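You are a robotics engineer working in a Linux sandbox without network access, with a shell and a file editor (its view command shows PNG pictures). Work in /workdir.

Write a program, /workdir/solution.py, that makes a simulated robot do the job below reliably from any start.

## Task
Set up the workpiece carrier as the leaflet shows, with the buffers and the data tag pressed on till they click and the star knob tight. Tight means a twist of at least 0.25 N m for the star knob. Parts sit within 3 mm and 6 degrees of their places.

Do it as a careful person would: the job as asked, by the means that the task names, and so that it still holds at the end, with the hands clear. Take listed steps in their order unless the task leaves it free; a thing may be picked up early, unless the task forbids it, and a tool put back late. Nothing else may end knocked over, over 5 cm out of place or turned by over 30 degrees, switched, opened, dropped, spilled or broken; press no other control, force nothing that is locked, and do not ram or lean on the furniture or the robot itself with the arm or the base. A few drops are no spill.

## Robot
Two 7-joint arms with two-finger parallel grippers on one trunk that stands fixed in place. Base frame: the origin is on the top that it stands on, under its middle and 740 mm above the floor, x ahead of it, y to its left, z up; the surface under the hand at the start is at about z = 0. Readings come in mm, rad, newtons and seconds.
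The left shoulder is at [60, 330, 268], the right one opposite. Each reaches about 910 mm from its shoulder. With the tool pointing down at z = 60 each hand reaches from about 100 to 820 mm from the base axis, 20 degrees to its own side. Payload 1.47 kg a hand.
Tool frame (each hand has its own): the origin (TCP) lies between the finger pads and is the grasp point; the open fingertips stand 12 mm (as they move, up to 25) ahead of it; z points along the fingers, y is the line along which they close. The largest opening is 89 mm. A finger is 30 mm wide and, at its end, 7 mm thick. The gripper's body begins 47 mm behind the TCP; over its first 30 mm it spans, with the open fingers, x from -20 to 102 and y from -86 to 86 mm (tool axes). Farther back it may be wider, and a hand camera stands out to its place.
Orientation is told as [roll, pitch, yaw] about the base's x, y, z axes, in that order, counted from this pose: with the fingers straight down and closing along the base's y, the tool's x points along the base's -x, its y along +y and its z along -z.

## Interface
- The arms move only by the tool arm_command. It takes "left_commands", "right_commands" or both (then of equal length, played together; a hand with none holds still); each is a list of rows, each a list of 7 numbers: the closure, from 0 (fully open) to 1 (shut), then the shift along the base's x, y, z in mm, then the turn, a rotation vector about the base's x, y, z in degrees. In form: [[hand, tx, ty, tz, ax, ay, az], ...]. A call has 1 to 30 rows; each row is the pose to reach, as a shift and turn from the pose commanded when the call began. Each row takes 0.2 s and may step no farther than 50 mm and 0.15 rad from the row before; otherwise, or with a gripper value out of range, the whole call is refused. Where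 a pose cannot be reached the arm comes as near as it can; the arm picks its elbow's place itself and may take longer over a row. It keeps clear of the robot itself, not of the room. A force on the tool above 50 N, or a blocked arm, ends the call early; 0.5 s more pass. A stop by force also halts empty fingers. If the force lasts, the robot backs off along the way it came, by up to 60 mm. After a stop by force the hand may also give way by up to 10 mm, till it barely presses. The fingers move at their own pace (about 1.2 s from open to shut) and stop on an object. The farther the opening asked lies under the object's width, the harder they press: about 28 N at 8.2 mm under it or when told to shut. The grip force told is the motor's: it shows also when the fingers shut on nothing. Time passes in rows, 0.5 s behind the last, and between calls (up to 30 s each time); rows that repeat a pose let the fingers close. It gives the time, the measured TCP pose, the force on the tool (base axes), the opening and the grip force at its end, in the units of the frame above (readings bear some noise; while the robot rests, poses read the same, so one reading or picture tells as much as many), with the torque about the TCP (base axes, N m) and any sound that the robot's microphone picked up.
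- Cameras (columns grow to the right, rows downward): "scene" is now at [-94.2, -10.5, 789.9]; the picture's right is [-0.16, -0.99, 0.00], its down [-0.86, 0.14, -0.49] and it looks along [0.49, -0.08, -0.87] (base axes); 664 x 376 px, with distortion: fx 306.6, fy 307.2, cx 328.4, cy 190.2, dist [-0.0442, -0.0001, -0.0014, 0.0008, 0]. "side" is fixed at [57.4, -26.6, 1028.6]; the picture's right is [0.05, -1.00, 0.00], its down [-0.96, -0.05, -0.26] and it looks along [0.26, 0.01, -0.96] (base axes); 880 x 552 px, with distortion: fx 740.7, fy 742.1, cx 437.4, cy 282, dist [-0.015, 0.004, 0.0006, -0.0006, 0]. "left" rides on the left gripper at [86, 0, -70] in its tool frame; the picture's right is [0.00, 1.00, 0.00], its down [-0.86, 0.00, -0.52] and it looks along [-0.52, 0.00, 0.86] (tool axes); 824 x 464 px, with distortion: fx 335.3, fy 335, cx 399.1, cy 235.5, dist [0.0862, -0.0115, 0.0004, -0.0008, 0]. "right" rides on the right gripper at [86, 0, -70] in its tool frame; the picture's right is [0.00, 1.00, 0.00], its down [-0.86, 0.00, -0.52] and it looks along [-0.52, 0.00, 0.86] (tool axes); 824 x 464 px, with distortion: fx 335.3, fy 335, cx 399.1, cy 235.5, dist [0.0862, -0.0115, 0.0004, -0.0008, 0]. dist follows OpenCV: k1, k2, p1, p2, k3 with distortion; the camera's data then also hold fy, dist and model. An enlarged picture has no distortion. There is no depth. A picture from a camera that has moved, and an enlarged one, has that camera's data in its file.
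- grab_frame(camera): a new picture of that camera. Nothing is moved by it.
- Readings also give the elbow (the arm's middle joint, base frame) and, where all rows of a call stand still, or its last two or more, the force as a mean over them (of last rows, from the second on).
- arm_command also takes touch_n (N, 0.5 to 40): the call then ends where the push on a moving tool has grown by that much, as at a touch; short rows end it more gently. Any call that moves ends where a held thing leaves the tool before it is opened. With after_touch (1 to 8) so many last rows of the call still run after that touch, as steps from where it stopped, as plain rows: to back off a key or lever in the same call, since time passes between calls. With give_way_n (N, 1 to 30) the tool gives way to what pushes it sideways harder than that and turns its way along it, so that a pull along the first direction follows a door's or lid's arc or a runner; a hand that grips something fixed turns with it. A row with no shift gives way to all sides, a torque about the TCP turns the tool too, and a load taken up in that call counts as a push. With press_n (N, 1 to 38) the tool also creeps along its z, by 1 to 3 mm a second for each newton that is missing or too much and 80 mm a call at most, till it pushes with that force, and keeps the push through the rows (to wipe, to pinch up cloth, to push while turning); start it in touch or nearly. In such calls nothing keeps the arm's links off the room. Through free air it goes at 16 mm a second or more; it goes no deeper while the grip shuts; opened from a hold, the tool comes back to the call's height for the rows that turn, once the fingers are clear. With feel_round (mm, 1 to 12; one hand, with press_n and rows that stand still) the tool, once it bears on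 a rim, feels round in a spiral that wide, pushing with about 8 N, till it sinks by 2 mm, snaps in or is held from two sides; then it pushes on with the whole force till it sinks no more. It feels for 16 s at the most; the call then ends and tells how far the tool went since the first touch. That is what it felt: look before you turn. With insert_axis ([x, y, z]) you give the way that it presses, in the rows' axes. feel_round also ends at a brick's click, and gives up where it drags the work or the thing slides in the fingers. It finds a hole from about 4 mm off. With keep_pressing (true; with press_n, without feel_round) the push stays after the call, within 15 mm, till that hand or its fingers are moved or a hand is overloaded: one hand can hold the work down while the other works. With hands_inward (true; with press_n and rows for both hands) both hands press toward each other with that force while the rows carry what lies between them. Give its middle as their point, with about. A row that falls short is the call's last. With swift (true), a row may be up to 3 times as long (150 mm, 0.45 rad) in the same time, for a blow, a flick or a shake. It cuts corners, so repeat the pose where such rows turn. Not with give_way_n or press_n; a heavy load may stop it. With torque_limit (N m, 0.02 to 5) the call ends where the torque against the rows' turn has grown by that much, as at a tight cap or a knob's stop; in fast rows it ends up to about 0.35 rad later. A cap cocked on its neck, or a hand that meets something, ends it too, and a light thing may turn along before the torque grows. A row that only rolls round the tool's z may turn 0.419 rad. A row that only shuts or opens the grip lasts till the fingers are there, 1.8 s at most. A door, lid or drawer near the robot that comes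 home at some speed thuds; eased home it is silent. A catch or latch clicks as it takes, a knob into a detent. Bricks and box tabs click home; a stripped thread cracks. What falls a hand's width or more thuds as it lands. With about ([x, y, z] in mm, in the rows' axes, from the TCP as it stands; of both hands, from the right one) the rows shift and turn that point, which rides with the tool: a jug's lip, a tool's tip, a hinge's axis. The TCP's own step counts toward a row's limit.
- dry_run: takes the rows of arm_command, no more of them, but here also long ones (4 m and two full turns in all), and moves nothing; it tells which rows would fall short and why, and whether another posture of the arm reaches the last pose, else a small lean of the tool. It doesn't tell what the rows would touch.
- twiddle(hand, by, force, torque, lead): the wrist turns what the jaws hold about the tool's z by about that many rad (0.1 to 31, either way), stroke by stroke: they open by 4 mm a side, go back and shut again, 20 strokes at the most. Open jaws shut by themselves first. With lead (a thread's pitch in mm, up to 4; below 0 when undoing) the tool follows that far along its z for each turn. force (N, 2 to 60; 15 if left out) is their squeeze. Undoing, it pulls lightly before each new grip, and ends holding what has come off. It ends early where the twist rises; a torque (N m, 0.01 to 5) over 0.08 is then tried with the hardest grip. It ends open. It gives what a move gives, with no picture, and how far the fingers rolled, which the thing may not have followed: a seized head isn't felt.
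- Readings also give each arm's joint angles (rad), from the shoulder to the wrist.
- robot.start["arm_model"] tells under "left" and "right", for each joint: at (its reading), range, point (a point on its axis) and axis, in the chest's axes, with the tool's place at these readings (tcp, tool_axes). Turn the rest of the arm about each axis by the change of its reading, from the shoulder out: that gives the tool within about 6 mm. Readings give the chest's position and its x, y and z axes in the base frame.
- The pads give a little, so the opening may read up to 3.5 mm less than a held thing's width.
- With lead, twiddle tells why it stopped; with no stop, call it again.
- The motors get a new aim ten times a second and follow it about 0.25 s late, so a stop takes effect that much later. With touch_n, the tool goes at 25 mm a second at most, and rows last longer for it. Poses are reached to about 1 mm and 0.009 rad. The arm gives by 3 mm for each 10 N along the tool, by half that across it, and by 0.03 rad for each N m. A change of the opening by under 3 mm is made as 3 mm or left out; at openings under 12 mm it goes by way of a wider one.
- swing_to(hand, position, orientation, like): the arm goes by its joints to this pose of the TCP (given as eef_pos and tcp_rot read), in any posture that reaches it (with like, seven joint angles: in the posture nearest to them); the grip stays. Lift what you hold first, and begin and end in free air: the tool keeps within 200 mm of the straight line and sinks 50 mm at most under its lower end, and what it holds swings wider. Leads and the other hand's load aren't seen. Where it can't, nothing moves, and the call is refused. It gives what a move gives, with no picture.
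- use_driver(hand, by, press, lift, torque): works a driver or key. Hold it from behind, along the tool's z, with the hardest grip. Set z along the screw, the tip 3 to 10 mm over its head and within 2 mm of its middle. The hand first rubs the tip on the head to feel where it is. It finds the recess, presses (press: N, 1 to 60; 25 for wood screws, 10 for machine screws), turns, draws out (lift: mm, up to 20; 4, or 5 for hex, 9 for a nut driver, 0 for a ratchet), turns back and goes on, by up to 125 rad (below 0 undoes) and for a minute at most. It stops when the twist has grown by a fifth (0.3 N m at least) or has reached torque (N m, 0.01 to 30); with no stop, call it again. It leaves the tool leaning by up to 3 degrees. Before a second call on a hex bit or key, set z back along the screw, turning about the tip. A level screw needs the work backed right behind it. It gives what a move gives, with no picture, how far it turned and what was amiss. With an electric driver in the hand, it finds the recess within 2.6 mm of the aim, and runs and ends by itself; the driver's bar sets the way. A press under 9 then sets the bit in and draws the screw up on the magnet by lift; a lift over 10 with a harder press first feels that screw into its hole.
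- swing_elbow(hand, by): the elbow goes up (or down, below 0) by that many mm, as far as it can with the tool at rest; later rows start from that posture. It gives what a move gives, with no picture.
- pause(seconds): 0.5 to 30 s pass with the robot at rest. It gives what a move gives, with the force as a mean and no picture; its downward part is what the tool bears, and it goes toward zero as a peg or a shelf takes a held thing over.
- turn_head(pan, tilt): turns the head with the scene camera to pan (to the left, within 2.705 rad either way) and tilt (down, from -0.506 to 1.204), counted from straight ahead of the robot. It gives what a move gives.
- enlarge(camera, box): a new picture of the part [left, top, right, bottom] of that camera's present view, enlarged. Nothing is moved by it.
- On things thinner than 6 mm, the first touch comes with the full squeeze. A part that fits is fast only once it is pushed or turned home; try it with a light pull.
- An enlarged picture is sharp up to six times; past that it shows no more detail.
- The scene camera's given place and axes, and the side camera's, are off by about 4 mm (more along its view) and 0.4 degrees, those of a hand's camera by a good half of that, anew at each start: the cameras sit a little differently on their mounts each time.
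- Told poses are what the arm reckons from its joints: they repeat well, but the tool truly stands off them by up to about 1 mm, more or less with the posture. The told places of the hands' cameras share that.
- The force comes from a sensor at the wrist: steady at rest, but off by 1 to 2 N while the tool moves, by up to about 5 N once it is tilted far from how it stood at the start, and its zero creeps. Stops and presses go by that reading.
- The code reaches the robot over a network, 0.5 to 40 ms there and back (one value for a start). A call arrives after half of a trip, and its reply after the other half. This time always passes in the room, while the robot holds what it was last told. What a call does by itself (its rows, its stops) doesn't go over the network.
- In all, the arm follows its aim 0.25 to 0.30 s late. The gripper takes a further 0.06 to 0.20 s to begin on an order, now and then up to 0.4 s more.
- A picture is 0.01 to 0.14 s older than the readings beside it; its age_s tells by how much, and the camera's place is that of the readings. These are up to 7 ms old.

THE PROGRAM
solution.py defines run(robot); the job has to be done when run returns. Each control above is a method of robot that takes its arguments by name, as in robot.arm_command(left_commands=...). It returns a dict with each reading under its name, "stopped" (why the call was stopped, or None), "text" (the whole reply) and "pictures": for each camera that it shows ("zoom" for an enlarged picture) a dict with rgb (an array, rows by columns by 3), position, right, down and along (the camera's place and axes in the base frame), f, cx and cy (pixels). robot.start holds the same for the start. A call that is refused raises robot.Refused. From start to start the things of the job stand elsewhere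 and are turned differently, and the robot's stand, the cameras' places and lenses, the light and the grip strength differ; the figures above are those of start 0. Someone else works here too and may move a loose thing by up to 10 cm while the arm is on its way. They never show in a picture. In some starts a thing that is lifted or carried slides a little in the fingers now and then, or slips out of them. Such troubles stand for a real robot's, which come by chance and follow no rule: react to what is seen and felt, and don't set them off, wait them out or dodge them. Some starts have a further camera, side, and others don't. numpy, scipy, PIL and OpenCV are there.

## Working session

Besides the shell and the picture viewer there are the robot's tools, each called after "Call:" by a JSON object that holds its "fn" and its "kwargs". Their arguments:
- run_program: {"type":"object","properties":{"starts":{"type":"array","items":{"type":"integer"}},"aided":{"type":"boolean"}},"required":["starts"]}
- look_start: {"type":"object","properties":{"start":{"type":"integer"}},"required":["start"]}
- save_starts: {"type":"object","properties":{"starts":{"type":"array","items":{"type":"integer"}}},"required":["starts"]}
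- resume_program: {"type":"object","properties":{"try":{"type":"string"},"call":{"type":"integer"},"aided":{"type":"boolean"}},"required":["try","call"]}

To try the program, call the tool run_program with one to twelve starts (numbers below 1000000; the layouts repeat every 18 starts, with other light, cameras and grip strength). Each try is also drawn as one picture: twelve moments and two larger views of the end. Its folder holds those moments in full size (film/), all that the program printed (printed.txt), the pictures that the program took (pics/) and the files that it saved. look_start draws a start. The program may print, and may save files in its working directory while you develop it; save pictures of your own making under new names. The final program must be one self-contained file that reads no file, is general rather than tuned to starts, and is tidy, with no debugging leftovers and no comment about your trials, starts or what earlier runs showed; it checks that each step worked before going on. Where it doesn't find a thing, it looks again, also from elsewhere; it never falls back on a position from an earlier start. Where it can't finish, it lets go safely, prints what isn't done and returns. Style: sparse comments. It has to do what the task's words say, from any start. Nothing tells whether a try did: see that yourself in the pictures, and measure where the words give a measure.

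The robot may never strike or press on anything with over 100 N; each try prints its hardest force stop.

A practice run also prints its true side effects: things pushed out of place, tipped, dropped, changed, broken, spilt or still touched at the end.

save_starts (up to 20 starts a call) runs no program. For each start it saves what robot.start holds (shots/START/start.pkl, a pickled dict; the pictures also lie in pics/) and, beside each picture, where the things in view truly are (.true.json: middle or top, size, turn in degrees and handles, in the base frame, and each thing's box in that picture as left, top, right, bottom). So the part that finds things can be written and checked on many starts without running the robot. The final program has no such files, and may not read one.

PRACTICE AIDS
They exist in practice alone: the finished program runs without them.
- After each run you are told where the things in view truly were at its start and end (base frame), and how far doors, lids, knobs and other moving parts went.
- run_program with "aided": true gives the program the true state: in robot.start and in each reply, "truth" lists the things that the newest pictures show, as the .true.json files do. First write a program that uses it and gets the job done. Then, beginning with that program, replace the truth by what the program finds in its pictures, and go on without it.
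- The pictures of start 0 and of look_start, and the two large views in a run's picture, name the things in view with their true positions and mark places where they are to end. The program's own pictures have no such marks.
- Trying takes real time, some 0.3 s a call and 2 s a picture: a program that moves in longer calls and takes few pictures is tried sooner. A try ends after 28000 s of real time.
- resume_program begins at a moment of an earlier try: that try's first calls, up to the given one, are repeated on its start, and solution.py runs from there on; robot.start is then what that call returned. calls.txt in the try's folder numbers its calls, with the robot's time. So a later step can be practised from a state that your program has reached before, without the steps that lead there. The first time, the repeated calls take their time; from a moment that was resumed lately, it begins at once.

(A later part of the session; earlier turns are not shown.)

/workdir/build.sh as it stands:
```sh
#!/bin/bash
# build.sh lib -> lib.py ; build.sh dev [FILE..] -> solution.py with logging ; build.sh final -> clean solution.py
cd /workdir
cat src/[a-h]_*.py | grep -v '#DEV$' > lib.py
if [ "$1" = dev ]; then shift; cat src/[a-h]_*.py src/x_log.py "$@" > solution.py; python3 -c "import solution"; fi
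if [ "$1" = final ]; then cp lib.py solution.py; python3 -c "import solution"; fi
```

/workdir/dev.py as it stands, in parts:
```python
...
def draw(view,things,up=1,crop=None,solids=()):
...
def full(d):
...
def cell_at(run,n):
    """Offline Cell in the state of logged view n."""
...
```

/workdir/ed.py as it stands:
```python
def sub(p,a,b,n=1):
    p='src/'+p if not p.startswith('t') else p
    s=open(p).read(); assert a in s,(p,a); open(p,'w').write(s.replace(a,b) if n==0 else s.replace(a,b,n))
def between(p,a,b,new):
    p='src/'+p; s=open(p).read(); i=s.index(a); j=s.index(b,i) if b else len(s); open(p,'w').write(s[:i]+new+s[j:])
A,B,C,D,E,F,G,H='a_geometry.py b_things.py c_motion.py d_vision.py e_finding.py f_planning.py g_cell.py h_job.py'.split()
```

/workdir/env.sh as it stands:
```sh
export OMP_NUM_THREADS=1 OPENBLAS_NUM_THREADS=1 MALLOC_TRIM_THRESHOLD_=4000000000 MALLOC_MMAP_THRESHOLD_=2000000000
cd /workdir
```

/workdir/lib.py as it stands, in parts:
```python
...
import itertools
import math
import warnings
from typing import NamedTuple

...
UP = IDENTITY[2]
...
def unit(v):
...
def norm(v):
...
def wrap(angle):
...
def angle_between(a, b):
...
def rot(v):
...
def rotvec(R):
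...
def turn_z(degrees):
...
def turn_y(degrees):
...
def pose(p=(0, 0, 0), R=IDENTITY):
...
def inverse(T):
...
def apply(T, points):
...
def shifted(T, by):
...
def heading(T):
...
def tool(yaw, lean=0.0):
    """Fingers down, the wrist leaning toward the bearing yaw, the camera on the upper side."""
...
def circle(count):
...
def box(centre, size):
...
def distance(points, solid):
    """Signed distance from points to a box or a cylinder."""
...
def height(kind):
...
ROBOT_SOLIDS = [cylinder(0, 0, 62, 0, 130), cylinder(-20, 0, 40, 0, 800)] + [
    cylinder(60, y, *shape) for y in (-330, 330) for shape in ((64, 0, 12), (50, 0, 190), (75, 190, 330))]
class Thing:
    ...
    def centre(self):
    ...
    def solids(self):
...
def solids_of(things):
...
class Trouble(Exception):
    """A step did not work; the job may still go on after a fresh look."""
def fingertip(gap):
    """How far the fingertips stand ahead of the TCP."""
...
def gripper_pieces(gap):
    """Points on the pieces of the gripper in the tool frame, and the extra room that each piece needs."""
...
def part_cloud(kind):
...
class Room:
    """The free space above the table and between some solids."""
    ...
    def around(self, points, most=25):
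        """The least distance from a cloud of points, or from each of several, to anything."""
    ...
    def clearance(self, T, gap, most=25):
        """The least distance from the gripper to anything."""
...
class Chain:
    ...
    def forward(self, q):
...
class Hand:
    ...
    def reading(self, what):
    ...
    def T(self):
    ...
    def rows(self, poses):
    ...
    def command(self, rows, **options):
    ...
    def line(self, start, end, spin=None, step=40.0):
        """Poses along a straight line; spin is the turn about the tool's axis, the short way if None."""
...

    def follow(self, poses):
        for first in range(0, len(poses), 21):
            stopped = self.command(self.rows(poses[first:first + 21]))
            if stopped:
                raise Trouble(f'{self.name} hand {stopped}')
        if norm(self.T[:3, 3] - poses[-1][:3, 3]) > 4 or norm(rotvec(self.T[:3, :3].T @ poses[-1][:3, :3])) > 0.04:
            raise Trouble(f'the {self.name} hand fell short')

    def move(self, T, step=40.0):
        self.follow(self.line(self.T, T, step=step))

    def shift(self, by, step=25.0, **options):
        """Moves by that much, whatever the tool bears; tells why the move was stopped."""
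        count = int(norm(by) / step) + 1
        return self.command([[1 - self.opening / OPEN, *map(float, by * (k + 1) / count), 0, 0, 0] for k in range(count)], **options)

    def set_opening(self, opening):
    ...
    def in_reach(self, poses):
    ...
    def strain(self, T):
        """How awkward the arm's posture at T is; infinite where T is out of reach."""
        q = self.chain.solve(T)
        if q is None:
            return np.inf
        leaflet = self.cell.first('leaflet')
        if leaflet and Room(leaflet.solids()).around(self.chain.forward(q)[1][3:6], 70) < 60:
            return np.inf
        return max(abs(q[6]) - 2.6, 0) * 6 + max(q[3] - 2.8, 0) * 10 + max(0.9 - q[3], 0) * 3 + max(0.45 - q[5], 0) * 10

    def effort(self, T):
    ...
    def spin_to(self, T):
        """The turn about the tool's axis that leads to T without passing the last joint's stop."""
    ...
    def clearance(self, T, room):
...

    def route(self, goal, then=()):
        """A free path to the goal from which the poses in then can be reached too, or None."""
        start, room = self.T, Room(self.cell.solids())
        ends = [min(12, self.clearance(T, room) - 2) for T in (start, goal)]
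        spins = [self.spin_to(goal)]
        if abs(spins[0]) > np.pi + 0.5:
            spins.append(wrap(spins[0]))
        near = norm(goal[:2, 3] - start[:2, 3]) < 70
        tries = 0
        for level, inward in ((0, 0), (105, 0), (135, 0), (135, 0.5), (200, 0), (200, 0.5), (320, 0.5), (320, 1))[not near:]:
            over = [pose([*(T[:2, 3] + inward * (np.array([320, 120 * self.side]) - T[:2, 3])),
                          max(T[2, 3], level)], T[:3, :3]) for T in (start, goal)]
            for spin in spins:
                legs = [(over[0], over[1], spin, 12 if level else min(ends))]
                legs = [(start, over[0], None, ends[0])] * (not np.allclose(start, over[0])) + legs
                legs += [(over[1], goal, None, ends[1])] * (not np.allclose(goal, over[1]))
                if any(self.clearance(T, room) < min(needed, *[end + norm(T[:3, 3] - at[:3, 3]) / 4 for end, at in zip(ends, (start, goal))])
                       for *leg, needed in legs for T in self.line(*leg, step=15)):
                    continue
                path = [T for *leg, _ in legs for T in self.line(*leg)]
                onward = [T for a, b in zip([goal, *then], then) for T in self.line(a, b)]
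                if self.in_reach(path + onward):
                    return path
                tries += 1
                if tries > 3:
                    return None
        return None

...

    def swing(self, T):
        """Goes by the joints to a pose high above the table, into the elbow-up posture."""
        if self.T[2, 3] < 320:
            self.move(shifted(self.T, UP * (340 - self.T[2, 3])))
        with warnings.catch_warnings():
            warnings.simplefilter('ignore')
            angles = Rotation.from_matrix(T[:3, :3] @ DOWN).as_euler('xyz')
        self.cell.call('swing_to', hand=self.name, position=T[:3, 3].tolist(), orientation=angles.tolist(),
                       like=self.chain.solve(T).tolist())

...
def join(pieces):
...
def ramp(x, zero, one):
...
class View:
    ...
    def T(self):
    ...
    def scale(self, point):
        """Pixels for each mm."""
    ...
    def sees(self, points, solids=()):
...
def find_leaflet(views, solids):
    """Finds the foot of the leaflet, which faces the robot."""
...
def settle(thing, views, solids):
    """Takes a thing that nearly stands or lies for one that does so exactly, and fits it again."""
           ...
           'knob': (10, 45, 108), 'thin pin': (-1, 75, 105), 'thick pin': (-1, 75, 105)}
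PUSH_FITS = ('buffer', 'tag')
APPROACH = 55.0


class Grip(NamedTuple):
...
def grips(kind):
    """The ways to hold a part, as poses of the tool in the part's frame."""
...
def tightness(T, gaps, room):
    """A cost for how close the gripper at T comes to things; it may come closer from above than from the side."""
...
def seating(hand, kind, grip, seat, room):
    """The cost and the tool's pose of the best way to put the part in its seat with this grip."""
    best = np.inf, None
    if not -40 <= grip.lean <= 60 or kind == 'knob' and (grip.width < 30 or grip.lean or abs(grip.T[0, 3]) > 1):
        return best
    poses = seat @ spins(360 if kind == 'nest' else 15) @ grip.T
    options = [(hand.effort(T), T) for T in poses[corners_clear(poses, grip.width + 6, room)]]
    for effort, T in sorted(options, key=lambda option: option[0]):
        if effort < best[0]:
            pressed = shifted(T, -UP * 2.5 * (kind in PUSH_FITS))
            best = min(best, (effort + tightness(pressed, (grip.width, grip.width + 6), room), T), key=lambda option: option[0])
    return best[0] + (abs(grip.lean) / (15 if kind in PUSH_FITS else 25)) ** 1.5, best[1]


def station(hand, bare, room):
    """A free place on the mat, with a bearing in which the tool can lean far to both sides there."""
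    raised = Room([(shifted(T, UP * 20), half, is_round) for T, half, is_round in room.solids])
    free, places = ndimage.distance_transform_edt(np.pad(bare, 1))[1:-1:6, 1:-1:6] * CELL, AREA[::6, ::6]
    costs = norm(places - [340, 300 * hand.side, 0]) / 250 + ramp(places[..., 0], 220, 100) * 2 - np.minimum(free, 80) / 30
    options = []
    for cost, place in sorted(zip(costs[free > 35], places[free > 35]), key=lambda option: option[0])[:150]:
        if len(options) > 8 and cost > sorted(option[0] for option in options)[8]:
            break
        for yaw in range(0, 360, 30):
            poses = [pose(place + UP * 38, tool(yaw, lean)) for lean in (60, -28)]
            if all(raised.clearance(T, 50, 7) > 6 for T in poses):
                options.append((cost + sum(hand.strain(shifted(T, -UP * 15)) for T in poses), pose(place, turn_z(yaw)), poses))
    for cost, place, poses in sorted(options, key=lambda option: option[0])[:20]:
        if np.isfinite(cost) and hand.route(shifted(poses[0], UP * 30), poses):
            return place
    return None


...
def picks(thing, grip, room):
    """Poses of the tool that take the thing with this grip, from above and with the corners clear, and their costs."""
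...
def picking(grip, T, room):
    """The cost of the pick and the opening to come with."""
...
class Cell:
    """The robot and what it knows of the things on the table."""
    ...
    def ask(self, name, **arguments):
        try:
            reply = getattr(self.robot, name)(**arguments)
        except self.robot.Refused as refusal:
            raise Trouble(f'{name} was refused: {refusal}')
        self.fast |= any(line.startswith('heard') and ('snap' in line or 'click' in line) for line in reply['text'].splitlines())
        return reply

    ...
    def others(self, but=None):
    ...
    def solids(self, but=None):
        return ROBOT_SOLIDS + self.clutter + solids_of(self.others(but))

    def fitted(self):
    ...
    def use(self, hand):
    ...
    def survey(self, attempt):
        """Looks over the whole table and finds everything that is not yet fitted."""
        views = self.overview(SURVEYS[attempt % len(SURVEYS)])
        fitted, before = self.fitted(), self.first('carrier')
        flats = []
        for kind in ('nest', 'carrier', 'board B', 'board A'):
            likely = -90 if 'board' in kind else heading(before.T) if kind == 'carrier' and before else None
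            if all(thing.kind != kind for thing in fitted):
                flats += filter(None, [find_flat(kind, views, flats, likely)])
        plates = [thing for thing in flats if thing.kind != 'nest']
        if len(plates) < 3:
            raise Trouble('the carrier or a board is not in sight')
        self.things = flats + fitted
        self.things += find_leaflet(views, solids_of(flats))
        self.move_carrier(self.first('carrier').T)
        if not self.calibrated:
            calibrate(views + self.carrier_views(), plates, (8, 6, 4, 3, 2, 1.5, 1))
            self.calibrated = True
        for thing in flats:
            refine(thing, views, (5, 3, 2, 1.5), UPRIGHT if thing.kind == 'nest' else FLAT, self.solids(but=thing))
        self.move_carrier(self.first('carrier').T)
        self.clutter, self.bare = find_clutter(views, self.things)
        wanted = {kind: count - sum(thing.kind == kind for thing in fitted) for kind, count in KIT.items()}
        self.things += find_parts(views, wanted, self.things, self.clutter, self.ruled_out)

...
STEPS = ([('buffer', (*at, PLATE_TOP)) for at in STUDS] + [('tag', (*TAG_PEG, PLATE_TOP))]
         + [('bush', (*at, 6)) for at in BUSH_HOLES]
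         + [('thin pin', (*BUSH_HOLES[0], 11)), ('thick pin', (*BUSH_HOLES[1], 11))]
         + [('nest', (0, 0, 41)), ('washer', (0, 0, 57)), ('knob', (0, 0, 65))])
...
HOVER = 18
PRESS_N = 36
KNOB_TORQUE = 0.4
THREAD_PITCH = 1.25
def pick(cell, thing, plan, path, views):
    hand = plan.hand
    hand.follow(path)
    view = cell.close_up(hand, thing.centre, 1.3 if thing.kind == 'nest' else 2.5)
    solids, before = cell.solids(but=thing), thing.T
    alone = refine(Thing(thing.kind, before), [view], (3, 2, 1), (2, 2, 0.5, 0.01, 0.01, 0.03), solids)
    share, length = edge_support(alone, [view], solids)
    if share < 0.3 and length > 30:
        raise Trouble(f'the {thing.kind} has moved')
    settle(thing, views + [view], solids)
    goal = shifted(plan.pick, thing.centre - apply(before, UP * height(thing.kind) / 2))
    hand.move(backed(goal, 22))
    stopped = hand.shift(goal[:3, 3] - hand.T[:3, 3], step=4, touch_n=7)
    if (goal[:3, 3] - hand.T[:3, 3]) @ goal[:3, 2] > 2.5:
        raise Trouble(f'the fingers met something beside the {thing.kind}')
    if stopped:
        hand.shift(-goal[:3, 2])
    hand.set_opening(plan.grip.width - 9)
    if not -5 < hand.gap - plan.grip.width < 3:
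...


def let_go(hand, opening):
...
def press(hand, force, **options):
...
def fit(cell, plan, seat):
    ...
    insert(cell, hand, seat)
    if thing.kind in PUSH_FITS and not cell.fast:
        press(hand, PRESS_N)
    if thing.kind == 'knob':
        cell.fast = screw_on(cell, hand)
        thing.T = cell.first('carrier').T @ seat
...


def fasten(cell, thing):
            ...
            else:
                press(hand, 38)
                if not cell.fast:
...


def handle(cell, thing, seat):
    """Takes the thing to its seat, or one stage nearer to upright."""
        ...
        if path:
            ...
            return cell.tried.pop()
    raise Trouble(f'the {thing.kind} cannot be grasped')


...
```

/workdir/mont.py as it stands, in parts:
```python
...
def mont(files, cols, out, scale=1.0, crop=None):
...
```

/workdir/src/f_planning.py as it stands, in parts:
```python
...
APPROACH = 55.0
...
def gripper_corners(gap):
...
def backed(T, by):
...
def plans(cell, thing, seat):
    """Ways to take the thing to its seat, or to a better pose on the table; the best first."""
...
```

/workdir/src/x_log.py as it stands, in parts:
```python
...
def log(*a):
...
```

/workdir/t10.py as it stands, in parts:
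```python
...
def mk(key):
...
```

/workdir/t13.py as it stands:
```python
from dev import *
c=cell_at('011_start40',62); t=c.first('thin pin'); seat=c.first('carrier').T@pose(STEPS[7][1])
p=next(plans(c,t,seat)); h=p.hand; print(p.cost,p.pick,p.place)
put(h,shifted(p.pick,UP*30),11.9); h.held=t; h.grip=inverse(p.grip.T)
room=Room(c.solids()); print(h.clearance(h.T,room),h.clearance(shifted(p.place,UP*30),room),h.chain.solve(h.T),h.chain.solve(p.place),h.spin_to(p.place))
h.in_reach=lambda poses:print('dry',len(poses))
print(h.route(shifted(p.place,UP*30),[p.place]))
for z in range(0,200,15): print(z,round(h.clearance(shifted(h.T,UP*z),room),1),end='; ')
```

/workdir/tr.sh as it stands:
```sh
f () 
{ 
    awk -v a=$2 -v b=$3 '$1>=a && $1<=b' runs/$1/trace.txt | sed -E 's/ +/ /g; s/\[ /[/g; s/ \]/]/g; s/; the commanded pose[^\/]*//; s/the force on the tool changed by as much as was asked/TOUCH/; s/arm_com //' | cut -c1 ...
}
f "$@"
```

```bash
cd /workdir && for r in 44 50; do grep -A2 -B1 snap runs/011_start$r/trace.txt | sed -E 's/ +/ /g; s/\[ /[/g; s/ \]/]/g; s/; the commanded pose[^\/]*//; s/the force on the tool changed by as much as was asked/TOUCH/; s/arm_com //; s/q \[[^]]*\]//; s/stops so far[^\/]*//; s/, .insert_axis.*-1\]//' | cut -c1-150; done; ls runs/011_start44 | grep -v -E '^[ov][0-9]|state'; head -c 600 runs/011_start44/calls.txt
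```

```text
 117.2 l 13 {'touch_n': 6} [250.2 46. 49.9] F [0.8 0.7 0.6] gap 36.8  stopped in row 13 (left hand): TOUCH
 118.5 l 8 {'press_n': 36} [250.4 44.9 44.4] F [-0.7 1.5 0.9] gap 36.8  heard: snap / / stopped in row 4 (left hand): the force on the tool passed its
 119.4 l 1 {} [250.4 44.9 44.4] F [0.1 0.3 0.1] gap 44.1  
 120.5 l 3 {} [250.8 44.4 99.9] F [0.1 0.1 0.1] gap 44.1  
--
 142.8 l 13 {'touch_n': 6} [352.6 -88.3 50.4] F [-0.4 -1.3 1.3] gap 36.8  / stopped in row 13 (left hand): TOUCH
 144.9 l 8 {'press_n': 36} [354.1 -89.9 44.1] F [-9.6 12.7 36.6] gap 36.8  heard: snap / 
 146.9 l 1 {} [354.2 -89.6 44.3] F [0.3 0.4 0.5] gap 44.1  
 148.1 l 3 {} [352.2 -87.7 81.4] F [-0.7 0.1 0.] gap 44.1  
--
 183.2 l 7 {'touch_n': 6} [452.7 -11.1 67.7] F [0.1 0.5 0.3] gap 0.0  
 185.4 l 8 {'press_n': 38} [456.8 -14.6 64.1] F [-10. 9.3 38.9] gap 0.0  heard: snap / 
 186.5 l 3 {} [452.6 -11. 97.4] F [-0.1 0.3 0.7] gap 0.0  
 188.2 l 1 {} [452.6 -10.6 96.7] F [0.1 0.3 0.] gap 69.9  
--
 217.8 l 13 {'touch_n': 6} [355.4 118.9 49.9] F [-0.3 0.4 0.9] gap 36.8  / stopped in row 13 (left hand): TOUCH
 219.9 l 8 {'press_n': 36} [356.5 118. 44.2] F [-9.2 7.9 34.3] gap 36.8  heard: snap / 
 221.8 l 1 {} [356.4 118.1 45.3] F [0. 0.6 0.5] gap 44.1  heard: pop / 
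 223.1 l 3 {} [354.9 119.4 85.2] F [0.1 0.2 0.1] gap 44.1  
--
 259.6 l 7 {'touch_n': 6} [401. 49. 60.6] F [-0.2 0. 0.6] gap 0.0  
 261.7 l 8 {'press_n': 38} [401.8 47.2 57.5] F [-13.4 11. 38.] gap 0.0  heard: snap / 
 262.9 l 3 {} [400.5 48.6 95.1] F [-0.2 -0.3 0.1] gap 0.0  
 264.6 l 1 {} [400.6 48.4 95.2] F [-0.3 -0.3 0.1] gap 69.9  
 129.2 l 14 {'touch_n': 6} [291.6 -20. 53.9] F [0.1 0.3 1.2] gap 37.3  stopped in row 14 (left hand): TOUCH
 131.3 l 8 {'press_n': 36} [292.2 -19.8 47.7] F [-4.5 13.3 34.9] gap 37.3  heard: snap
 132.7 l 1 {} [292.7 -19.5 47.7] F [0. 0.3 0.2] gap 43.9  
 133.8 l 3 {} [272.8 -25.9 85.4] F [0.3 0.5 0.8] gap 43.9  
--
 157.9 l 13 {'touch_n': 6} [294.9 150. 51.1] F [-0.1 0.3 0.] gap 37.6  stopped in row 13 (left hand): TOUCH
 160.1 l 8 {'press_n': 36} [296.1 148.6 44.3] F [-10.2 8.3 36.] gap 37.3  heard: snap
 161.5 l 1 {} [296. 148.6 44.2] F [0.2 -0.1 0.] gap 44.5  heard: pop
 162.6 l 3 {} [294.1 150.5 87.1] F [0. 0. 0.] gap 44.5  
--
 205.7 l 2 {'touch_n': 6} [169.4 137. 54.1] F [0.7 3.2 3.] gap 36.7  stopped in row 2 (left hand): TOUCH
 207.8 l 8 {'press_n': 36} [169.8 134.4 48.1] F [-5.5 10.7 35.8] gap 36.7  heard: snap
 209.8 l 1 {} [169.7 134.5 48.1] F [0.1 -0.1 0.1] gap 43.9  
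 210.9 l 3 {} [175.1 116.1 90.2] F [0. 0.1 0.2] gap 43.9  
--
 247.6 l 13 {'touch_n': 6} [186.7 -20.6 53.9] F [-0.3 0.3 1.3] gap 36.7  stopped in row 13 (left hand): TOUCH
 248.9 l 8 {'press_n': 36} [186.5 -21.1 50.5] F [-0.1 0.6 0.7] gap 36.7  heard: snap / / stopped in row 5 (left hand): the force on the tool passed it
 250.1 l 1 {} [186.5 -21.1 50.5] F [-0.2 0. 0.1] gap 43.9  
 251.2 l 3 {} [196.4 -18.4 104.7] F [-0.1 0.1 -0.2] gap 43.9  
--
 282.7 l 9 {'touch_n': 6} [175.6 55.4 53.1] F [-0.6 0.2 1.2] gap 30.1  / stopped in row 9 (left hand): TOUCH
 284.9 l 8 {'press_n': 36} [175.2 54.7 46.9] F [-4.8 12.5 35.4] gap 30.1  heard: snap / 
 286.2 l 1 {} [175.2 55. 47.] F [-0.1 0.1 0.] gap 36.0  
 287.3 l 3 {} [171.3 47.6 89.5] F [-0.4 0.2 0.1] gap 36.0  
calls.txt
film
film.png
log.txt
pics
printed.txt
solution.py
trace.txt
1 1.4 s arm_command
2 2.3 s arm_command
3 5.9 s swing_to
4 5.9 s enlarge
5 6.0 s dry_run
6 10.7 s arm_command
7 12.6 s arm_command
8 12.6 s enlarge
9 12.9 s dry_run
10 17.6 s arm_command
11 19.7 s arm_command
12 23.4 s swing_to
13 23.4 s enlarge
14 23.5 s dry_run
15 28.2 s arm_command
16 30.1 s arm_command
17 30.1 s enlarge
18 30.3 s dry_run
19 35.0 s arm_command
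20 37.2 s arm_command
21 48.4 s dry_run
22 51.3 s arm_command
23 51.3 s enlarge
24 51.4 s dry_run
25 54.7 s arm_command
26 54.8 s enlarge
27 54.8 s dry_run
28 58.8 s arm_command
29 58.9 s dry_run
30 62.5 s arm_command
31 62.6 s enlarg
```

```bash
cd /workdir && . env.sh
python3 - <<'E'
from ed import *
between(C,"    def route(self","    def swing(self",'''    def is_free(self, start, end, spin, room, needed):
        return all(self.clearance(T, room) >= needed(T) for T in self.line(start, end, spin, step=15))

    def ways(self, goal):
        """Paths to the goal that keep clear of things: out to some level, across and in. The most direct first."""
        start, room = self.T, Room(self.cell.solids())
        ends = [(T[:3, 3], self.clearance(T, room) - 2) for T in (start, goal)]
        spins = [self.spin_to(goal)]
        if abs(spins[0]) > np.pi + 0.5:
            spins.append(wrap(spins[0]))

        def needed(T):
            return min(12, *[clear + norm(T[:3, 3] - at) / 4 for at, clear in ends])

        def exits(T, level):
            inward = ([320, 120 * self.side, 0] - T[:3, 3]) * [1, 1, 0]
            overs = (shifted(T, aside + UP * max(level - T[2, 3], 0)) for aside in (0, inward / 2, inward, *circle(8) * 80))
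            return list(itertools.islice((over for over in overs if self.is_free(T, over, None, room, needed)), 3))

        if norm(goal[:2, 3] - start[:2, 3]) < 70 and self.is_free(start, goal, spins[0], room, lambda T: min(12, ends[0][1], ends[1][1])):
            yield self.line(start, goal, spins[0])
        for level in (105, 140, 200, 320):
            options = itertools.product(exits(start, level), exits(goal, level), spins)
            for out, over, spin in itertools.islice((leg for leg in options if self.is_free(*leg, room, needed)), 3):
                legs = (start, out, None), (out, over, spin), (over, goal, None)
                yield [T for leg in legs if leg[2] is not None or not np.allclose(*leg[:2]) for T in self.line(*leg)]

    def route(self, goal, then=()):
        """A free path to the goal from which the poses in then can be reached too, or None."""
        onward = [T for a, b in zip([goal, *then], then) for T in self.line(a, b)]
        return next((path for path in itertools.islice(self.ways(goal), 7) if self.in_reach(path + onward)), None)

    def go(self, goal, then=()):
        for _ in range(2):
            path = self.route(goal, then)
            if not path or self.follow(path):
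                return bool(path)
        return False

''')
between(C,"    def follow(self","    def shift(self",'''    def follow(self, poses):
        """Tells whether the tool has arrived."""
        for first in range(0, len(poses), 21):
            stopped = self.command(self.rows(poses[first:first + 21]))
            if stopped:
                raise Trouble(f'{self.name} hand {stopped}')
        return norm(self.T[:3, 3] - poses[-1][:3, 3]) < 4 and norm(rotvec(self.T[:3, :3].T @ poses[-1][:3, :3])) < 0.04

    def move(self, T):
        if not self.follow(self.line(self.T, T)):
            raise Trouble(f'the {self.name} hand fell short')

''')
sub(C,'''        leaflet = self.cell.first('leaflet')
        if leaflet and Room(leaflet.solids()).around(self.chain.forward(q)[1][3:6], 70) < 60:
            return np.inf
''','''        if Room(self.cell.backdrop()).around(self.chain.forward(q)[1][3:6], 70) < 60:
            return np.inf
''')
sub(G,"return ROBOT_SOLIDS + self.clutter + solids_of(self.others(but))\n",'''return ROBOT_SOLIDS + self.clutter + self.backdrop()[:1] + solids_of(self.others(but))

    def backdrop(self):
        """The wall, taken to stand right behind the leaflet, and the leaflet."""
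        leaflet = self.first('leaflet')
        return [box((leaflet.T[0, 3] + 250, 0, 500), (100, 3000, 1000)), *leaflet.solids()] if leaflet else []
''')
sub(G,'''        self.fast |= any(line.startswith('heard') and ('snap' in line or 'click' in line) for line in reply['text'].splitlines())
''','''        heard = ' '.join(line for line in reply['text'].splitlines() if line.startswith('heard'))
        for sound in re.findall('snap|click|pop', heard):
            self.fast = sound != 'pop'
''')
sub(A,"import math\n","import math\nimport re\n")
sub(G,'''        if len(plates) < 3:
            raise Trouble('the carrier or a board is not in sight')
        self.things = flats + fitted
        self.things += find_leaflet(views, solids_of(flats))
''','''        leaflet = find_leaflet(views, solids_of(flats)) or [thing for thing in self.things if thing.kind == 'leaflet']
        if len(plates) < 3 or not leaflet:
            raise Trouble('the carrier, a board or the leaflet is not in sight')
        self.things = flats + leaflet + fitted
''')
sub(F,'''            pressed = shifted(T, -UP * 2.5 * (kind in PUSH_FITS))
            best = min(best, (effort + tightness(pressed, (grip.width, grip.width + 6), room), T), key=lambda option: option[0])
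    return best[0] + (abs(grip.lean) / (15 if kind in PUSH_FITS else 25)) ** 1.5, best[1]''','''            best = min(best, (effort + tightness(T, (grip.width, grip.width + 6), room), T), key=lambda option: option[0])
    return best[0] + (abs(grip.lean) / 25) ** 1.5, best[1]''')
sub(F,"PUSH_FITS = ('buffer', 'tag')\n","")
sub(F,'''    costs = norm(places - [340, 300 * hand.side, 0]) / 250 + ramp(places[..., 0], 220, 100) * 2 - np.minimum(free, 80) / 30
''','''    cramped = np.min([distance(places + UP * 180, solid) for solid in room.solids], 0)
    costs = norm(places - [340, 300 * hand.side, 0]) / 250 + ramp(np.nan_to_num(cramped), 200, 60) * 3 - np.minimum(free, 80) / 30
''')
sub(H,'''    if thing.kind in PUSH_FITS and not cell.fast:
        press(hand, PRESS_N)
        log('  press', hand.T[:3, 3], cell.fast, hand.reading('wrist_force'), cell.reply['stopped']) #DEV
''','')
sub(H,"PRESS_N = 36\n","PUSH_FITS = ('buffer', 'tag')\nPRESS_N = 36\n")
sub(H,"press(hand, 38)","press(hand, PRESS_N)")
sub(H,"    hand.follow(path)\n","    if not hand.follow(path):\n        raise Trouble(f'the {hand.name} hand fell short')\n")
sub(F,'''    cramped = np.min([distance(places + UP * 180, solid) for solid in room.solids], 0)
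    costs = norm(places - [340, 300 * hand.side, 0]) / 250 + ramp(np.nan_to_num(cramped), 200, 60) * 3 - np.minimum(free, 80) / 30
''','''    headroom = np.min([distance(places + UP * 180, solid) for solid in ROBOT_SOLIDS + hand.cell.backdrop()], 0)
    costs = norm(places - [340, 300 * hand.side, 0]) / 250 + ramp(headroom, 220, 80) * 3 - np.minimum(free, 80) / 30
''')
E
./build.sh dev && python3 t13.py | tail -4 | cut -c1-200; python3 t11.py 18 19 11 21 22 24 26 27 32 28
```

```text
dry 27
dry 39
None
0 5.1; 15 0.7; 30 -0.3; 45 -0.8; 60 2.7; 75 7.7; 90 12.8; 105 14.0; 120 14.0; 135 14.0; 150 14.0; 165 14.0; 180 14.0; 195 14.0; 
18 left (array([ 140., -140.]), 0) 8
18 right (array([ 452., -548.]), -120) 3
19 left (array([140., -44.]), 90) 3
19 right (array([ 452., -548.]), -120) 1
11 left (array([404.,  28.]), 90) 8
11 right (array([ 452., -524.]), 60) 2
21 left (array([116., 148.]), -180) 9
21 right (array([ 404., -476.]), 60) 2
22 left (array([140., 148.]), -180) 14
22 right (array([ 452., -548.]), 60) 4
24 left (array([140., -20.]), 90) 8
24 right (array([ 428., -524.]), -120) 2
26 left (array([164., -92.]), -150) 8
26 right (array([ 452., -548.]), 60) 3
27 left (array([116., 148.]), 150) 6
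27 right (array([ 452., -524.]), 60) 1
32 left None 13
32 right (array([ 404., -380.]), -90) 4
28 left (array([140.,  28.]), -90) 10
28 right (array([ 404., -452.]), 60) 3
```

```bash
cd /workdir && . env.sh && cat > t14.py <<'E'
from t10 import *
cell=mk('21'); t=cell.first('thick pin'); settle(t,[],[]); B=cell.first('board B')
print(t.centre,t.axis,'B',B.T[:3,3],heading(B.T)); print('in B frame',apply(inverse(B.T),[t.T[:3,3],apply(t.T,UP*53.5)]))
print([(x.kind,x.centre.round()) for x in cell.things if norm(x.centre-t.centre)<200])
hands,views,flats,parts=full('runs/007_start21')
vs=sorted([v for v in views if v.sees(t.centre[None]).all()],key=lambda v:-v.scale(t.centre))[:2]
ims=[cv2.resize(draw(v,[t],1,(t.centre,80)),(400,400)) for v in vs]+[cv2.resize(draw(v,[t],2,(t.centre,200)),(400,400)) for v in views[2:4] if v.sees(t.centre[None]).all()]
mont(ims,4,'v/a.png',1)
room=Room(cell.solids(but=t)); free=Room([s for s in cell.solids(but=t) if not any(s is r for r in ROBOT_SOLIDS)])
res=[]
for g in grips('thick pin'):
    P,c=picks(t,g,free)
    for T,cc in zip(P,c):
        pk=picking(g,T,free)
        if np.isfinite(pk[0]): res.append((round(pk[0]+cc+g.cost,1),g.width,g.lean,T[:3,3].round(),T[:3,2],T[:3,0],[round(h.effort(T),1) for h in cell.hands],[round(Room(ROBOT_SOLIDS).around(apply(T,p))-m) for p,m in gripper_pieces(round(g.width+5))][3:]))
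print(len(res))
for r in sorted(res,key=lambda r:r[0]-min(r[-1])*0.2)[:14]: print(*r)
E
python3 t14.py
```

```text
[ 154.04 -284.71   10.86] [0.26 0.97 0.  ] B [ 279.04 -258.61   -0.  ] -94.48445803077612
in B frame [[  62.1  -127.44   10.86]
 [   9.49 -117.73   10.86]]
[('nest', array([ 344., -264.,   38.])), ('board B', array([ 279., -259.,   12.])), ('bush', array([ 107., -196.,   13.])), ('thin pin', array([ 266., -123.,   29.])), ('bush', array([ 269., -318.,   21.])), ('thick pin', array([ 154., -285.,   11.]))]
12
7.7 11.7 -110 [ 142. -316.   30.] [ 0.09  0.33 -0.94] [-0.24 -0.91 -0.34] [inf, inf] [-27, -31, 21, -57]
7.7 11.7 -100 [ 143. -313.   33.] [ 0.04  0.17 -0.98] [-0.25 -0.95 -0.17] [np.float64(1.2), inf] [-26, -31, 16, -57]
7.7 11.7 100 [ 143. -313.   33.] [ 0.04  0.17 -0.98] [0.25 0.95 0.17] [np.float64(2.9), inf] [-26, -31, 21, -57]
7.7 11.7 110 [ 142. -316.   30.] [ 0.09  0.33 -0.94] [0.24 0.91 0.34] [inf, inf] [-27, -31, 21, -57]
8.4 11.7 -110 [ 142. -317.   31.] [ 0.09  0.33 -0.94] [-0.24 -0.91 -0.34] [inf, inf] [-27, -31, 21, -57]
8.4 11.7 110 [ 142. -317.   31.] [ 0.09  0.33 -0.94] [0.24 0.91 0.34] [inf, inf] [-27, -31, 21, -57]
7.9 11.7 -90 [ 139. -307.   33.] [ 0.25 -0.07 -0.97] [-0.26 -0.97 -0.  ] [np.float64(1.1), inf] [-27, -51, -19, -72]
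7.9 11.7 90 [ 139. -307.   33.] [ 0.25 -0.07 -0.97] [0.26 0.97 0.  ] [np.float64(4.5), inf] [-27, -51, 21, -72]
7.8 11.7 -90 [ 139. -308.   32.] [ 0.25 -0.07 -0.97] [-0.26 -0.97 -0.  ] [np.float64(1.1), inf] [-27, -51, -19, -73]
7.8 11.7 90 [ 139. -308.   32.] [ 0.25 -0.07 -0.97] [0.26 0.97 0.  ] [np.float64(4.5), inf] [-27, -51, 21, -73]
8.4 11.7 -90 [ 139. -308.   31.] [ 0.25 -0.07 -0.97] [-0.26 -0.97 -0.  ] [np.float64(1.1), inf] [-27, -51, -19, -74]
8.4 11.7 90 [ 139. -308.   31.] [ 0.25 -0.07 -0.97] [0.26 0.97 0.  ] [np.float64(4.5), inf] [-27, -51, 21, -74]
```

View /workdir/v/a.png

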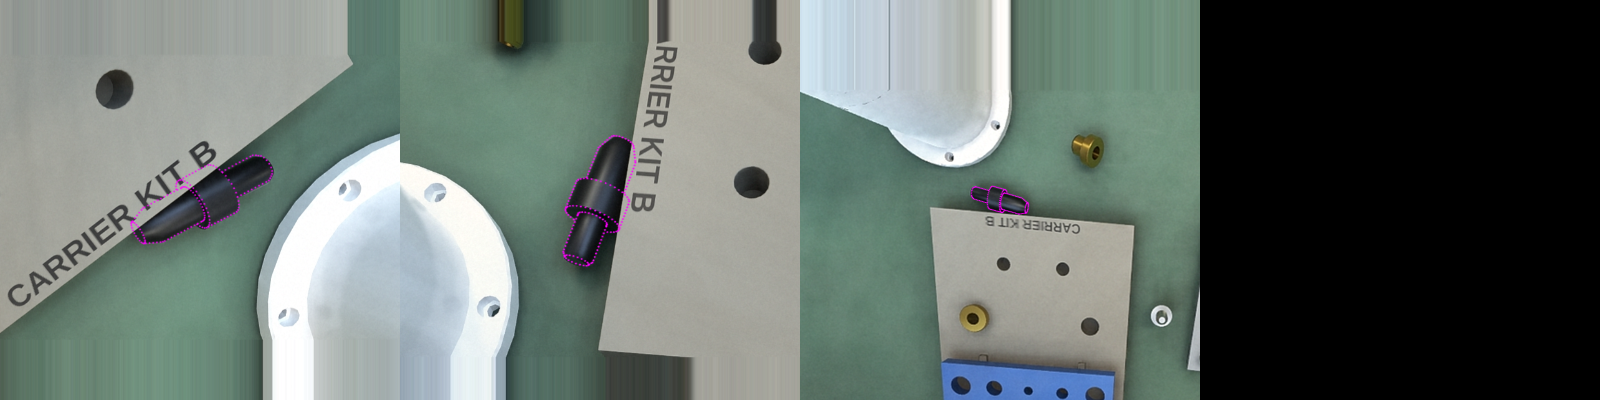

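```bash
cd /workdir && . env.sh && cat > t15.py <<'E'
from t10 import *
cell=mk('21'); t=cell.first('thick pin'); settle(t,[],[]); kind=t.kind
cell.things=[x for x in cell.things if x.kind!='bush']
free=Room([s for s in cell.solids(but=t) if not any(s is r for r in ROBOT_SOLIDS)]); res=[]
for yaw,offset,depth,tilt,spin in itertools.product((90,-90),(0,-6,6,-9,9,-12,12),(3,5),(0,-7,7,-11,11),(0,5,10)):
    R=turn_z(spin)@turn_y(90)@tool(yaw)@rot([np.radians(tilt),0,0])
    T=pose(UP*height(kind)/2-R@[offset,0,fingertip(height(kind))-depth],R); g=Grip(T,90,height(kind),0)
    P,c=picks(t,g,free)
    for T,cc in zip(P,c):
        if cc>3: continue
        pk=picking(g,T,free)
        if np.isfinite(pk[0]): res.append((round(pk[0],1),pk[1],yaw,offset,depth,tilt,T[:3,3].round(),T[:3,2],T[:3,0],[round(float(h.effort(T)),1) for h in cell.hands],[round(Room(ROBOT_SOLIDS).around(apply(T,p))-m) for p,m in gripper_pieces(round(g.width+5))][3:]))
print(len(res))
for r in sorted(res,key=lambda r:-min(r[-1]))[:16]: print(*r)
E
python3 t15.py
```

```text
25
2.1 63.5 90 -12 3 7 [ 141. -279.   29.] [ 0.05 -0.14 -0.99] [-0.96  0.26 -0.09] [1.4, inf] [-10, -20, 6, -38]
2.1 63.5 -90 12 3 -7 [ 141. -279.   29.] [ 0.05 -0.14 -0.99] [ 0.96 -0.26  0.09] [1.3, inf] [-10, -20, 21, -38]
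2.4 63.5 90 -12 3 -7 [ 143. -284.   31.] [-0.05  0.14 -0.99] [-0.96  0.26  0.09] [1.5, inf] [2, -18, -18, -44]
2.4 63.5 -90 12 3 7 [ 143. -284.   31.] [-0.05  0.14 -0.99] [ 0.96 -0.26 -0.09] [1.3, inf] [2, -18, 21, -44]
2.2 63.5 90 -12 3 -11 [ 143. -286.   31.] [-0.03  0.21 -0.98] [-0.96  0.26  0.09] [1.5, inf] [2, -18, -27, -45]
2.2 63.5 -90 12 3 11 [ 143. -286.   31.] [-0.03  0.21 -0.98] [ 0.96 -0.26 -0.09] [1.3, inf] [2, -18, 21, -45]
0.8 63.5 -90 -9 3 7 [ 142. -284.   28.] [ 0.86 -0.1  -0.5 ] [ 0.48 -0.13  0.87] [1.5, inf] [-49, -53, -18, -27]
1.6 63.5 90 -12 3 -7 [ 142. -284.   30.] [ 0.03  0.12 -0.99] [-0.97  0.26  0.  ] [1.5, inf] [-2, -26, -18, -63]
1.6 63.5 90 -12 5 -7 [ 142. -284.   28.] [ 0.03  0.12 -0.99] [-0.97  0.26  0.  ] [1.5, inf] [-2, -26, -18, -63]
1.6 63.5 -90 12 3 7 [ 142. -284.   30.] [ 0.03  0.12 -0.99] [ 0.97 -0.26 -0.  ] [1.3, inf] [-2, -26, 21, -63]
1.6 63.5 -90 12 5 7 [ 142. -284.   28.] [ 0.03  0.12 -0.99] [ 0.97 -0.26 -0.  ] [1.3, inf] [-2, -26, 21, -63]
1.7 63.5 90 -12 3 0 [ 138. -280.   26.] [ 0.25 -0.07 -0.97] [-0.93  0.25 -0.26] [1.4, inf] [-26, -39, 0, -65]
1.7 63.5 90 -12 3 0 [ 139. -281.   28.] [ 0.17 -0.04 -0.98] [-0.95  0.25 -0.17] [1.4, inf] [-18, -39, -1, -65]
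1.7 63.5 90 -12 3 0 [ 141. -281.   29.] [ 0.08 -0.02 -1.  ] [-0.96  0.26 -0.09] [1.4, inf] [-10, -32, -2, -65]
1.5 63.5 90 -12 3 -11 [ 141. -285.   30.] [ 0.05  0.18 -0.98] [-0.97  0.26  0.  ] [1.5, inf] [-2, -26, -27, -65]
2.2 63.5 90 -12 5 0 [ 140. -281.   26.] [ 0.17 -0.04 -0.98] [-0.95  0.25 -0.17] [1.4, inf] [-18, -39, -1, -65]
```

```bash
cd /workdir && . env.sh && cat >> src/f_planning.py <<'E'


def shoves(cell, thing):
    """Ways to push a part out of a tight spot with shut fingers, as hand, first pose and travel; the best first."""
    room, own = Room(cell.solids(but=thing)), Room(thing.solids())
    points, options = apply(thing.T, part_cloud(thing.kind)), []
    for bearing, length in itertools.product(range(0, 360, 10), (50, 100)):
        way = turn_z(bearing)[:, 0]
        rear = points[points @ way < (points @ way).min() + 3].mean(0) * [1, 1, 0]
        if (angle_between(thing.centre * [1, 1, 0] - rear, way) > 20
                or any(room.around(points + UP * 3 + way * by) < -1 for by in range(10, length + 30, 10))):
            continue
        space = sum(room.around(thing.centre[None] + way * length + UP * z, z) / z for z in (30, 130))
        for yaw, lean, aside in itertools.product((bearing, bearing + 180), (0, -20, 20, -35, 35), (0, -4, 4)):
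            tips = gripper_corners(0)[:16] @ tool(yaw, lean).T
            T = pose(rear - tips.mean(0) * [1, 1, 0] + UP * (4 - tips[:, 2].min()) + np.cross(UP, way) * aside, tool(yaw, lean))
            while own.clearance(T, 0, 4) < 3:
                T = shifted(T, -2 * way)
            poses = [backed(T, by) for by in (0, 20, APPROACH)] + [shifted(T, way * by) for by in range(20, length + 1, 20)]
            if all(room.clearance(each, 0, 2) > 1 for each in poses):
                cost = abs(lean) / 30 + abs(aside) / 8 - 8 * space
                options += [(cost + hand.effort(T), hand, T, way * length) for hand in cell.hands]
    return [option[1:] for option in sorted(options, key=lambda option: option[0]) if np.isfinite(option[0])]
E
python3 - <<'E'
from ed import *
sub(H,"    raise Trouble(f'the {thing.kind} cannot be grasped')\n","    shove(cell, thing)\n")
sub(H,"def handle(cell, thing, seat):",'''def shove(cell, thing):
    for hand, T, travel in shoves(cell, thing)[:12]:
        cell.use(hand)
        hand.opening = 0
        log('shove', hand.name, T[:3, 3], T[:3, 2], travel) #DEV
        if hand.go(backed(T, APPROACH), [T, shifted(T, travel)]):
            hand.set_opening(0)
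            hand.move(backed(T, 22))
            if hand.shift(T[:3, 3] - hand.T[:3, 3], step=4, touch_n=7):
                raise Trouble(f'the fingers met something beside the {thing.kind}')
            hand.shift(travel, step=5, touch_n=8)
            thing.T = shifted(thing.T, (hand.T[:3, 3] - T[:3, 3]) * [1, 1, 0])
            hand.shift(-3 * unit(travel))
            return let_go(hand, 0)
    raise Trouble(f'the {thing.kind} cannot be grasped')


def handle(cell, thing, seat):''')
E
./build.sh dev; cat > t15.py <<'E'
from t10 import *
cell=mk('21'); t=cell.first('thick pin'); settle(t,[],[]); kind=t.kind
cell.things=[x for x in cell.things if x.kind not in ('bush','thin pin')]
t0=time.time(); S=shoves(cell,t); print(len(S),time.time()-t0)
for h,T,tr in S[:6]: print(h.name,T[:3,3],T[:3,2],T[:3,0],tr)
t.T=shifted(t.T,S[0][2]); p=next(plans(cell,t,cell.first('carrier').T@pose(STEPS[8][1]))); print(p.cost,p.hand.name,p.grip[1:],p.pick[:3,2],p.place[:3,3])
E
python3 t15.py
```

```text
0 0.5611300468444824Traceback (most recent call last):
  File "/workdir/t15.py", line 6, in <module>
    t.T=shifted(t.T,S[0][2]); p=next(plans(cell,t,cell.first('carrier').T@pose(STEPS[8][1]))); print(p.cost,p.hand.name,p.grip[1:],p.pick[:3,2],p.place[:3,3])
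                    ~^^^
IndexError: list index out of range
```

```bash
cd /workdir && . env.sh && cat > t15.py <<'E'
from t10 import *
cell=mk('21'); t=thing=cell.first('thick pin'); settle(t,[],[]); kind=t.kind
cell.things=[x for x in cell.things if x.kind not in ('bush','thin pin')]
room, own = Room(cell.solids(but=thing)), Room(thing.solids()); points=apply(thing.T, part_cloud(thing.kind))
print(room.around(points+UP*3))
for bearing in range(70,120,5):
    way = turn_z(bearing)[:, 0]; rear = points[points @ way < (points @ way).min() + 3].mean(0) * [1, 1, 0]
    print(bearing,rear,angle_between(thing.centre * [1, 1, 0] - rear, way),[round(room.around(points + UP * 3 + way * by),1).item() for by in range(10,130,30)])
way = turn_z(90)[:, 0]; rear = points[points @ way < (points @ way).min() + 3].mean(0) * [1, 1, 0]
for yaw, lean, aside in itertools.product((90, 270), (-20, 20, -35, 35,-45,45), (0,  4)):
    tips = gripper_corners(0)[:16] @ tool(yaw, lean).T
    T = pose(rear - tips.mean(0) * [1, 1, 0] + UP * (4 - tips[:, 2].min()) + np.cross(UP, way) * aside, tool(yaw, lean))
    while own.clearance(T, 0, 4) < 3: T = shifted(T, -2 * way)
    if T[1,2]<0: print(yaw,lean,aside,T[:3,3],[round(room.around(apply(T,p))-m) for p,m in gripper_pieces(0)],cell.hands[0].effort(T),cell.hands[1].effort(T))
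E
python3 t15.py
```

```text
Still running in the background as job /tmp/bash_jobs.1000/97b8b9c8859e (pid 4414).
```

```bash
cd /workdir && . env.sh && kill -- -$(cat /tmp/bash_jobs.1000/97b8b9c8859e/pid); sed -i 's/    while own.clearance(T, 0, 4) < 3: T = shifted(T, -2 \* way)/    T=next(shifted(T,-by*way) for by in range(0,200,2) if min(distance(apply(shifted(T,-by*way),np.vstack([p for p,_ in gripper_pieces(0)[:3]])),s).min() for s in own.solids)>3)/' t15.py; timeout 100 python3 -u t15.py
```

```text
1.2556797096441699
70 [ 147.35 -309.78    0.  ] 5.060720567155314 [-1.4, -9.4, -11.9, -11.9]
75 [ 147.35 -309.78    0.  ] 0.060720622633511724 [-0.6, -6.0, -11.4, -11.9]
80 [ 147.35 -309.78    0.  ] 4.93927943420453 [0.3, -2.6, -5.5, -8.4]
85 [ 148.05 -310.09    0.  ] 8.281031659893017 [1.2, 0.9, 0.6, 0.4]
90 [ 148.39 -310.28    0.  ] 12.445717202705605 [2.0, 3.1, 3.1, 3.1]
95 [ 149.19 -310.48    0.  ] 15.64586121703535 [2.9, 3.1, 3.1, 3.1]
100 [ 150.07 -310.7     0.  ] 18.684446170043593 [3.1, 3.1, 3.1, 3.1]
105 [ 150.45 -310.75    0.  ] 22.830252012068392 [3.1, 3.1, 3.1, 3.1]
110 [ 150.81 -310.78    0.  ] 27.053164674670956 [3.1, 3.1, 3.1, 3.1]
115 [ 150.81 -310.78    0.  ] 32.05316467465247 [3.1, 3.1, 3.1, 3.1]
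90 20 0 [ 148.39 -325.3    32.39] [4, 4, 14, -7, -19, 16, -36] 2.3273225179304684 inf
90 20 4 [ 144.39 -325.3    32.39] [4, 8, 11, -11, -23, 14, -40] 2.329469407349821 inf
90 35 0 [ 148.39 -321.92   33.01] [4, 4, 9, -5, -13, 0, -6] 6.849101426571263 inf
90 35 4 [ 144.39 -321.92   33.01] [4, 8, 9, -9, -17, 0, -8] 6.851260683634844 inf
90 45 0 [ 148.39 -321.98   32.33] [4, 4, 5, -4, -5, 0, 13] 9.818739967080209 6.361507043930007
90 45 4 [ 144.39 -321.98   32.33] [4, 8, 5, -8, -8, 0, 12] 9.820898272054633 6.3662691521567885
270 -20 0 [ 148.39 -325.3    32.39] [4, 4, 14, -7, -19, 16, -36] 4.605024529386205 inf
270 -20 4 [ 144.39 -325.3    32.39] [4, 8, 11, -11, -23, 18, -40] 4.607171418805558 inf
270 -35 0 [ 148.39 -321.92   33.01] [4, 4, 9, -5, -13, 3, -6] 7.229589347175374 inf
270 -35 4 [ 144.39 -321.92   33.01] [4, 8, 9, -9, -17, 7, -8] 7.231748604238955 inf
270 -45 0 [ 148.39 -321.98   32.33] [4, 4, 5, -4, -5, -11, 13] 10.75227496592065 3.5920367211421897
270 -45 4 [ 144.39 -321.98   32.33] [4, 8, 5, -8, -8, -11, 12] 10.754433270895074 3.5967988293689723
```

```bash
cd /workdir && . env.sh && python3 - <<'E'
from ed import *
between(F,"def shoves(cell",None,'''def shoves(cell, thing):
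    """Ways to push a part out of a tight spot with shut fingers, as hand, first pose and travel; the best first."""
    room, points, options = Room(cell.solids(but=thing)), apply(thing.T, part_cloud(thing.kind)), []
    fingers = np.vstack([piece for piece, _ in gripper_pieces(0)[:3]])
    for bearing, length in itertools.product(range(0, 360, 10), (50, 100)):
        way = turn_z(bearing)[:, 0]
        rear = points[points @ way < (points @ way).min() + 3].mean(0) * [1, 1, 0]
        if (angle_between(thing.centre * [1, 1, 0] - rear, way) > 20
                or any(room.around(points + UP * 3 + way * by) < 0 for by in range(10, length + 30, 10))):
            continue
        space = sum(room.around(thing.centre[None] + way * length + UP * z, z) / z for z in (30, 130))
        for skew, lean, spin, aside in itertools.product((0, -12, 12), (0, -25, 25, 40, 50), (0, 180), (0, -4, 4)):
            R = tool(bearing + skew, lean) @ turn_z(spin)
            low = fingers @ R.T + UP * (4 - (fingers @ R[2]).min())
            low = low[low[:, 2] < min(points[:, 2].max(), 16)]
            offset = low.mean(0) * [1, 1, 0] + way * (np.max((low - low.mean(0)) @ way) + 6) + UP * ((fingers @ R[2]).min() - 4)
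            T = pose(rear - offset + np.cross(UP, way) * aside, R)
            poses = [backed(T, by) for by in (0, 20, APPROACH)] + [shifted(T, way * by) for by in range(20, length + 1, 20)]
            if all(room.clearance(each, 0, 2) > 0.5 for each in poses):
                cost = abs(lean) / 30 + abs(aside) / 8 + abs(skew) / 24 - 8 * space
                options += [(cost + hand.effort(T), hand, T, way * length) for hand in cell.hands]
    return [option[1:] for option in sorted(options, key=lambda option: option[0]) if np.isfinite(option[0])]
''')
E
./build.sh dev; cat > t15.py <<'E'
from t10 import *
cell=mk('21'); t=cell.first('thick pin'); settle(t,[],[]); kind=t.kind
cell.things=[x for x in cell.things if x.kind not in ('bush','thin pin')]; room=Room(cell.solids(but=t))
t0=time.time(); S=shoves(cell,t); print(len(S),time.time()-t0)
for h,T,tr in S[:8]: print(h.name,T[:3,3],T[:3,2],T[:3,0],tr,round(h.effort(T),1),[round(room.around(apply(T,p))-m) for p,m in gripper_pieces(0)],round(Room(t.solids()).clearance(T,0),1))
t.T=shifted(t.T,S[0][2]); p=next(plans(cell,t,cell.first('carrier').T@pose(STEPS[8][1]))); print(p.cost,p.hand.name,p.grip[1:],p.pick[:3,2],p.place[:3,3])
E
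timeout 200 python3 -u t15.py
```

```text
4 0.33045101165771484
left [ 146.08 -321.17   31.66] [-0.16 -0.75 -0.64] [-0.13 -0.63  0.77] [  0. 100.   0.] 3.7 [4, 4, 3, 2, 12, 5, 15] 3.2
right [ 146.08 -321.17   31.66] [-0.16 -0.75 -0.64] [-0.13 -0.63  0.77] [  0. 100.   0.] 5.6 [4, 4, 3, 2, 12, 5, 15] 3.2
left [ 146.08 -321.17   31.66] [-0.16 -0.75 -0.64] [-0.13 -0.63  0.77] [ 0. 50.  0.] 3.7 [4, 4, 3, 2, 12, 5, 15] 3.2
right [ 146.08 -321.17   31.66] [-0.16 -0.75 -0.64] [-0.13 -0.63  0.77] [ 0. 50.  0.] 5.6 [4, 4, 3, 2, 12, 5, 15] 3.2
23.684703518155615 right (90, 53.5, 4.1) [ 0.84 -0.22 -0.5 ] [ 414.87 -482.28   28.2 ]
```

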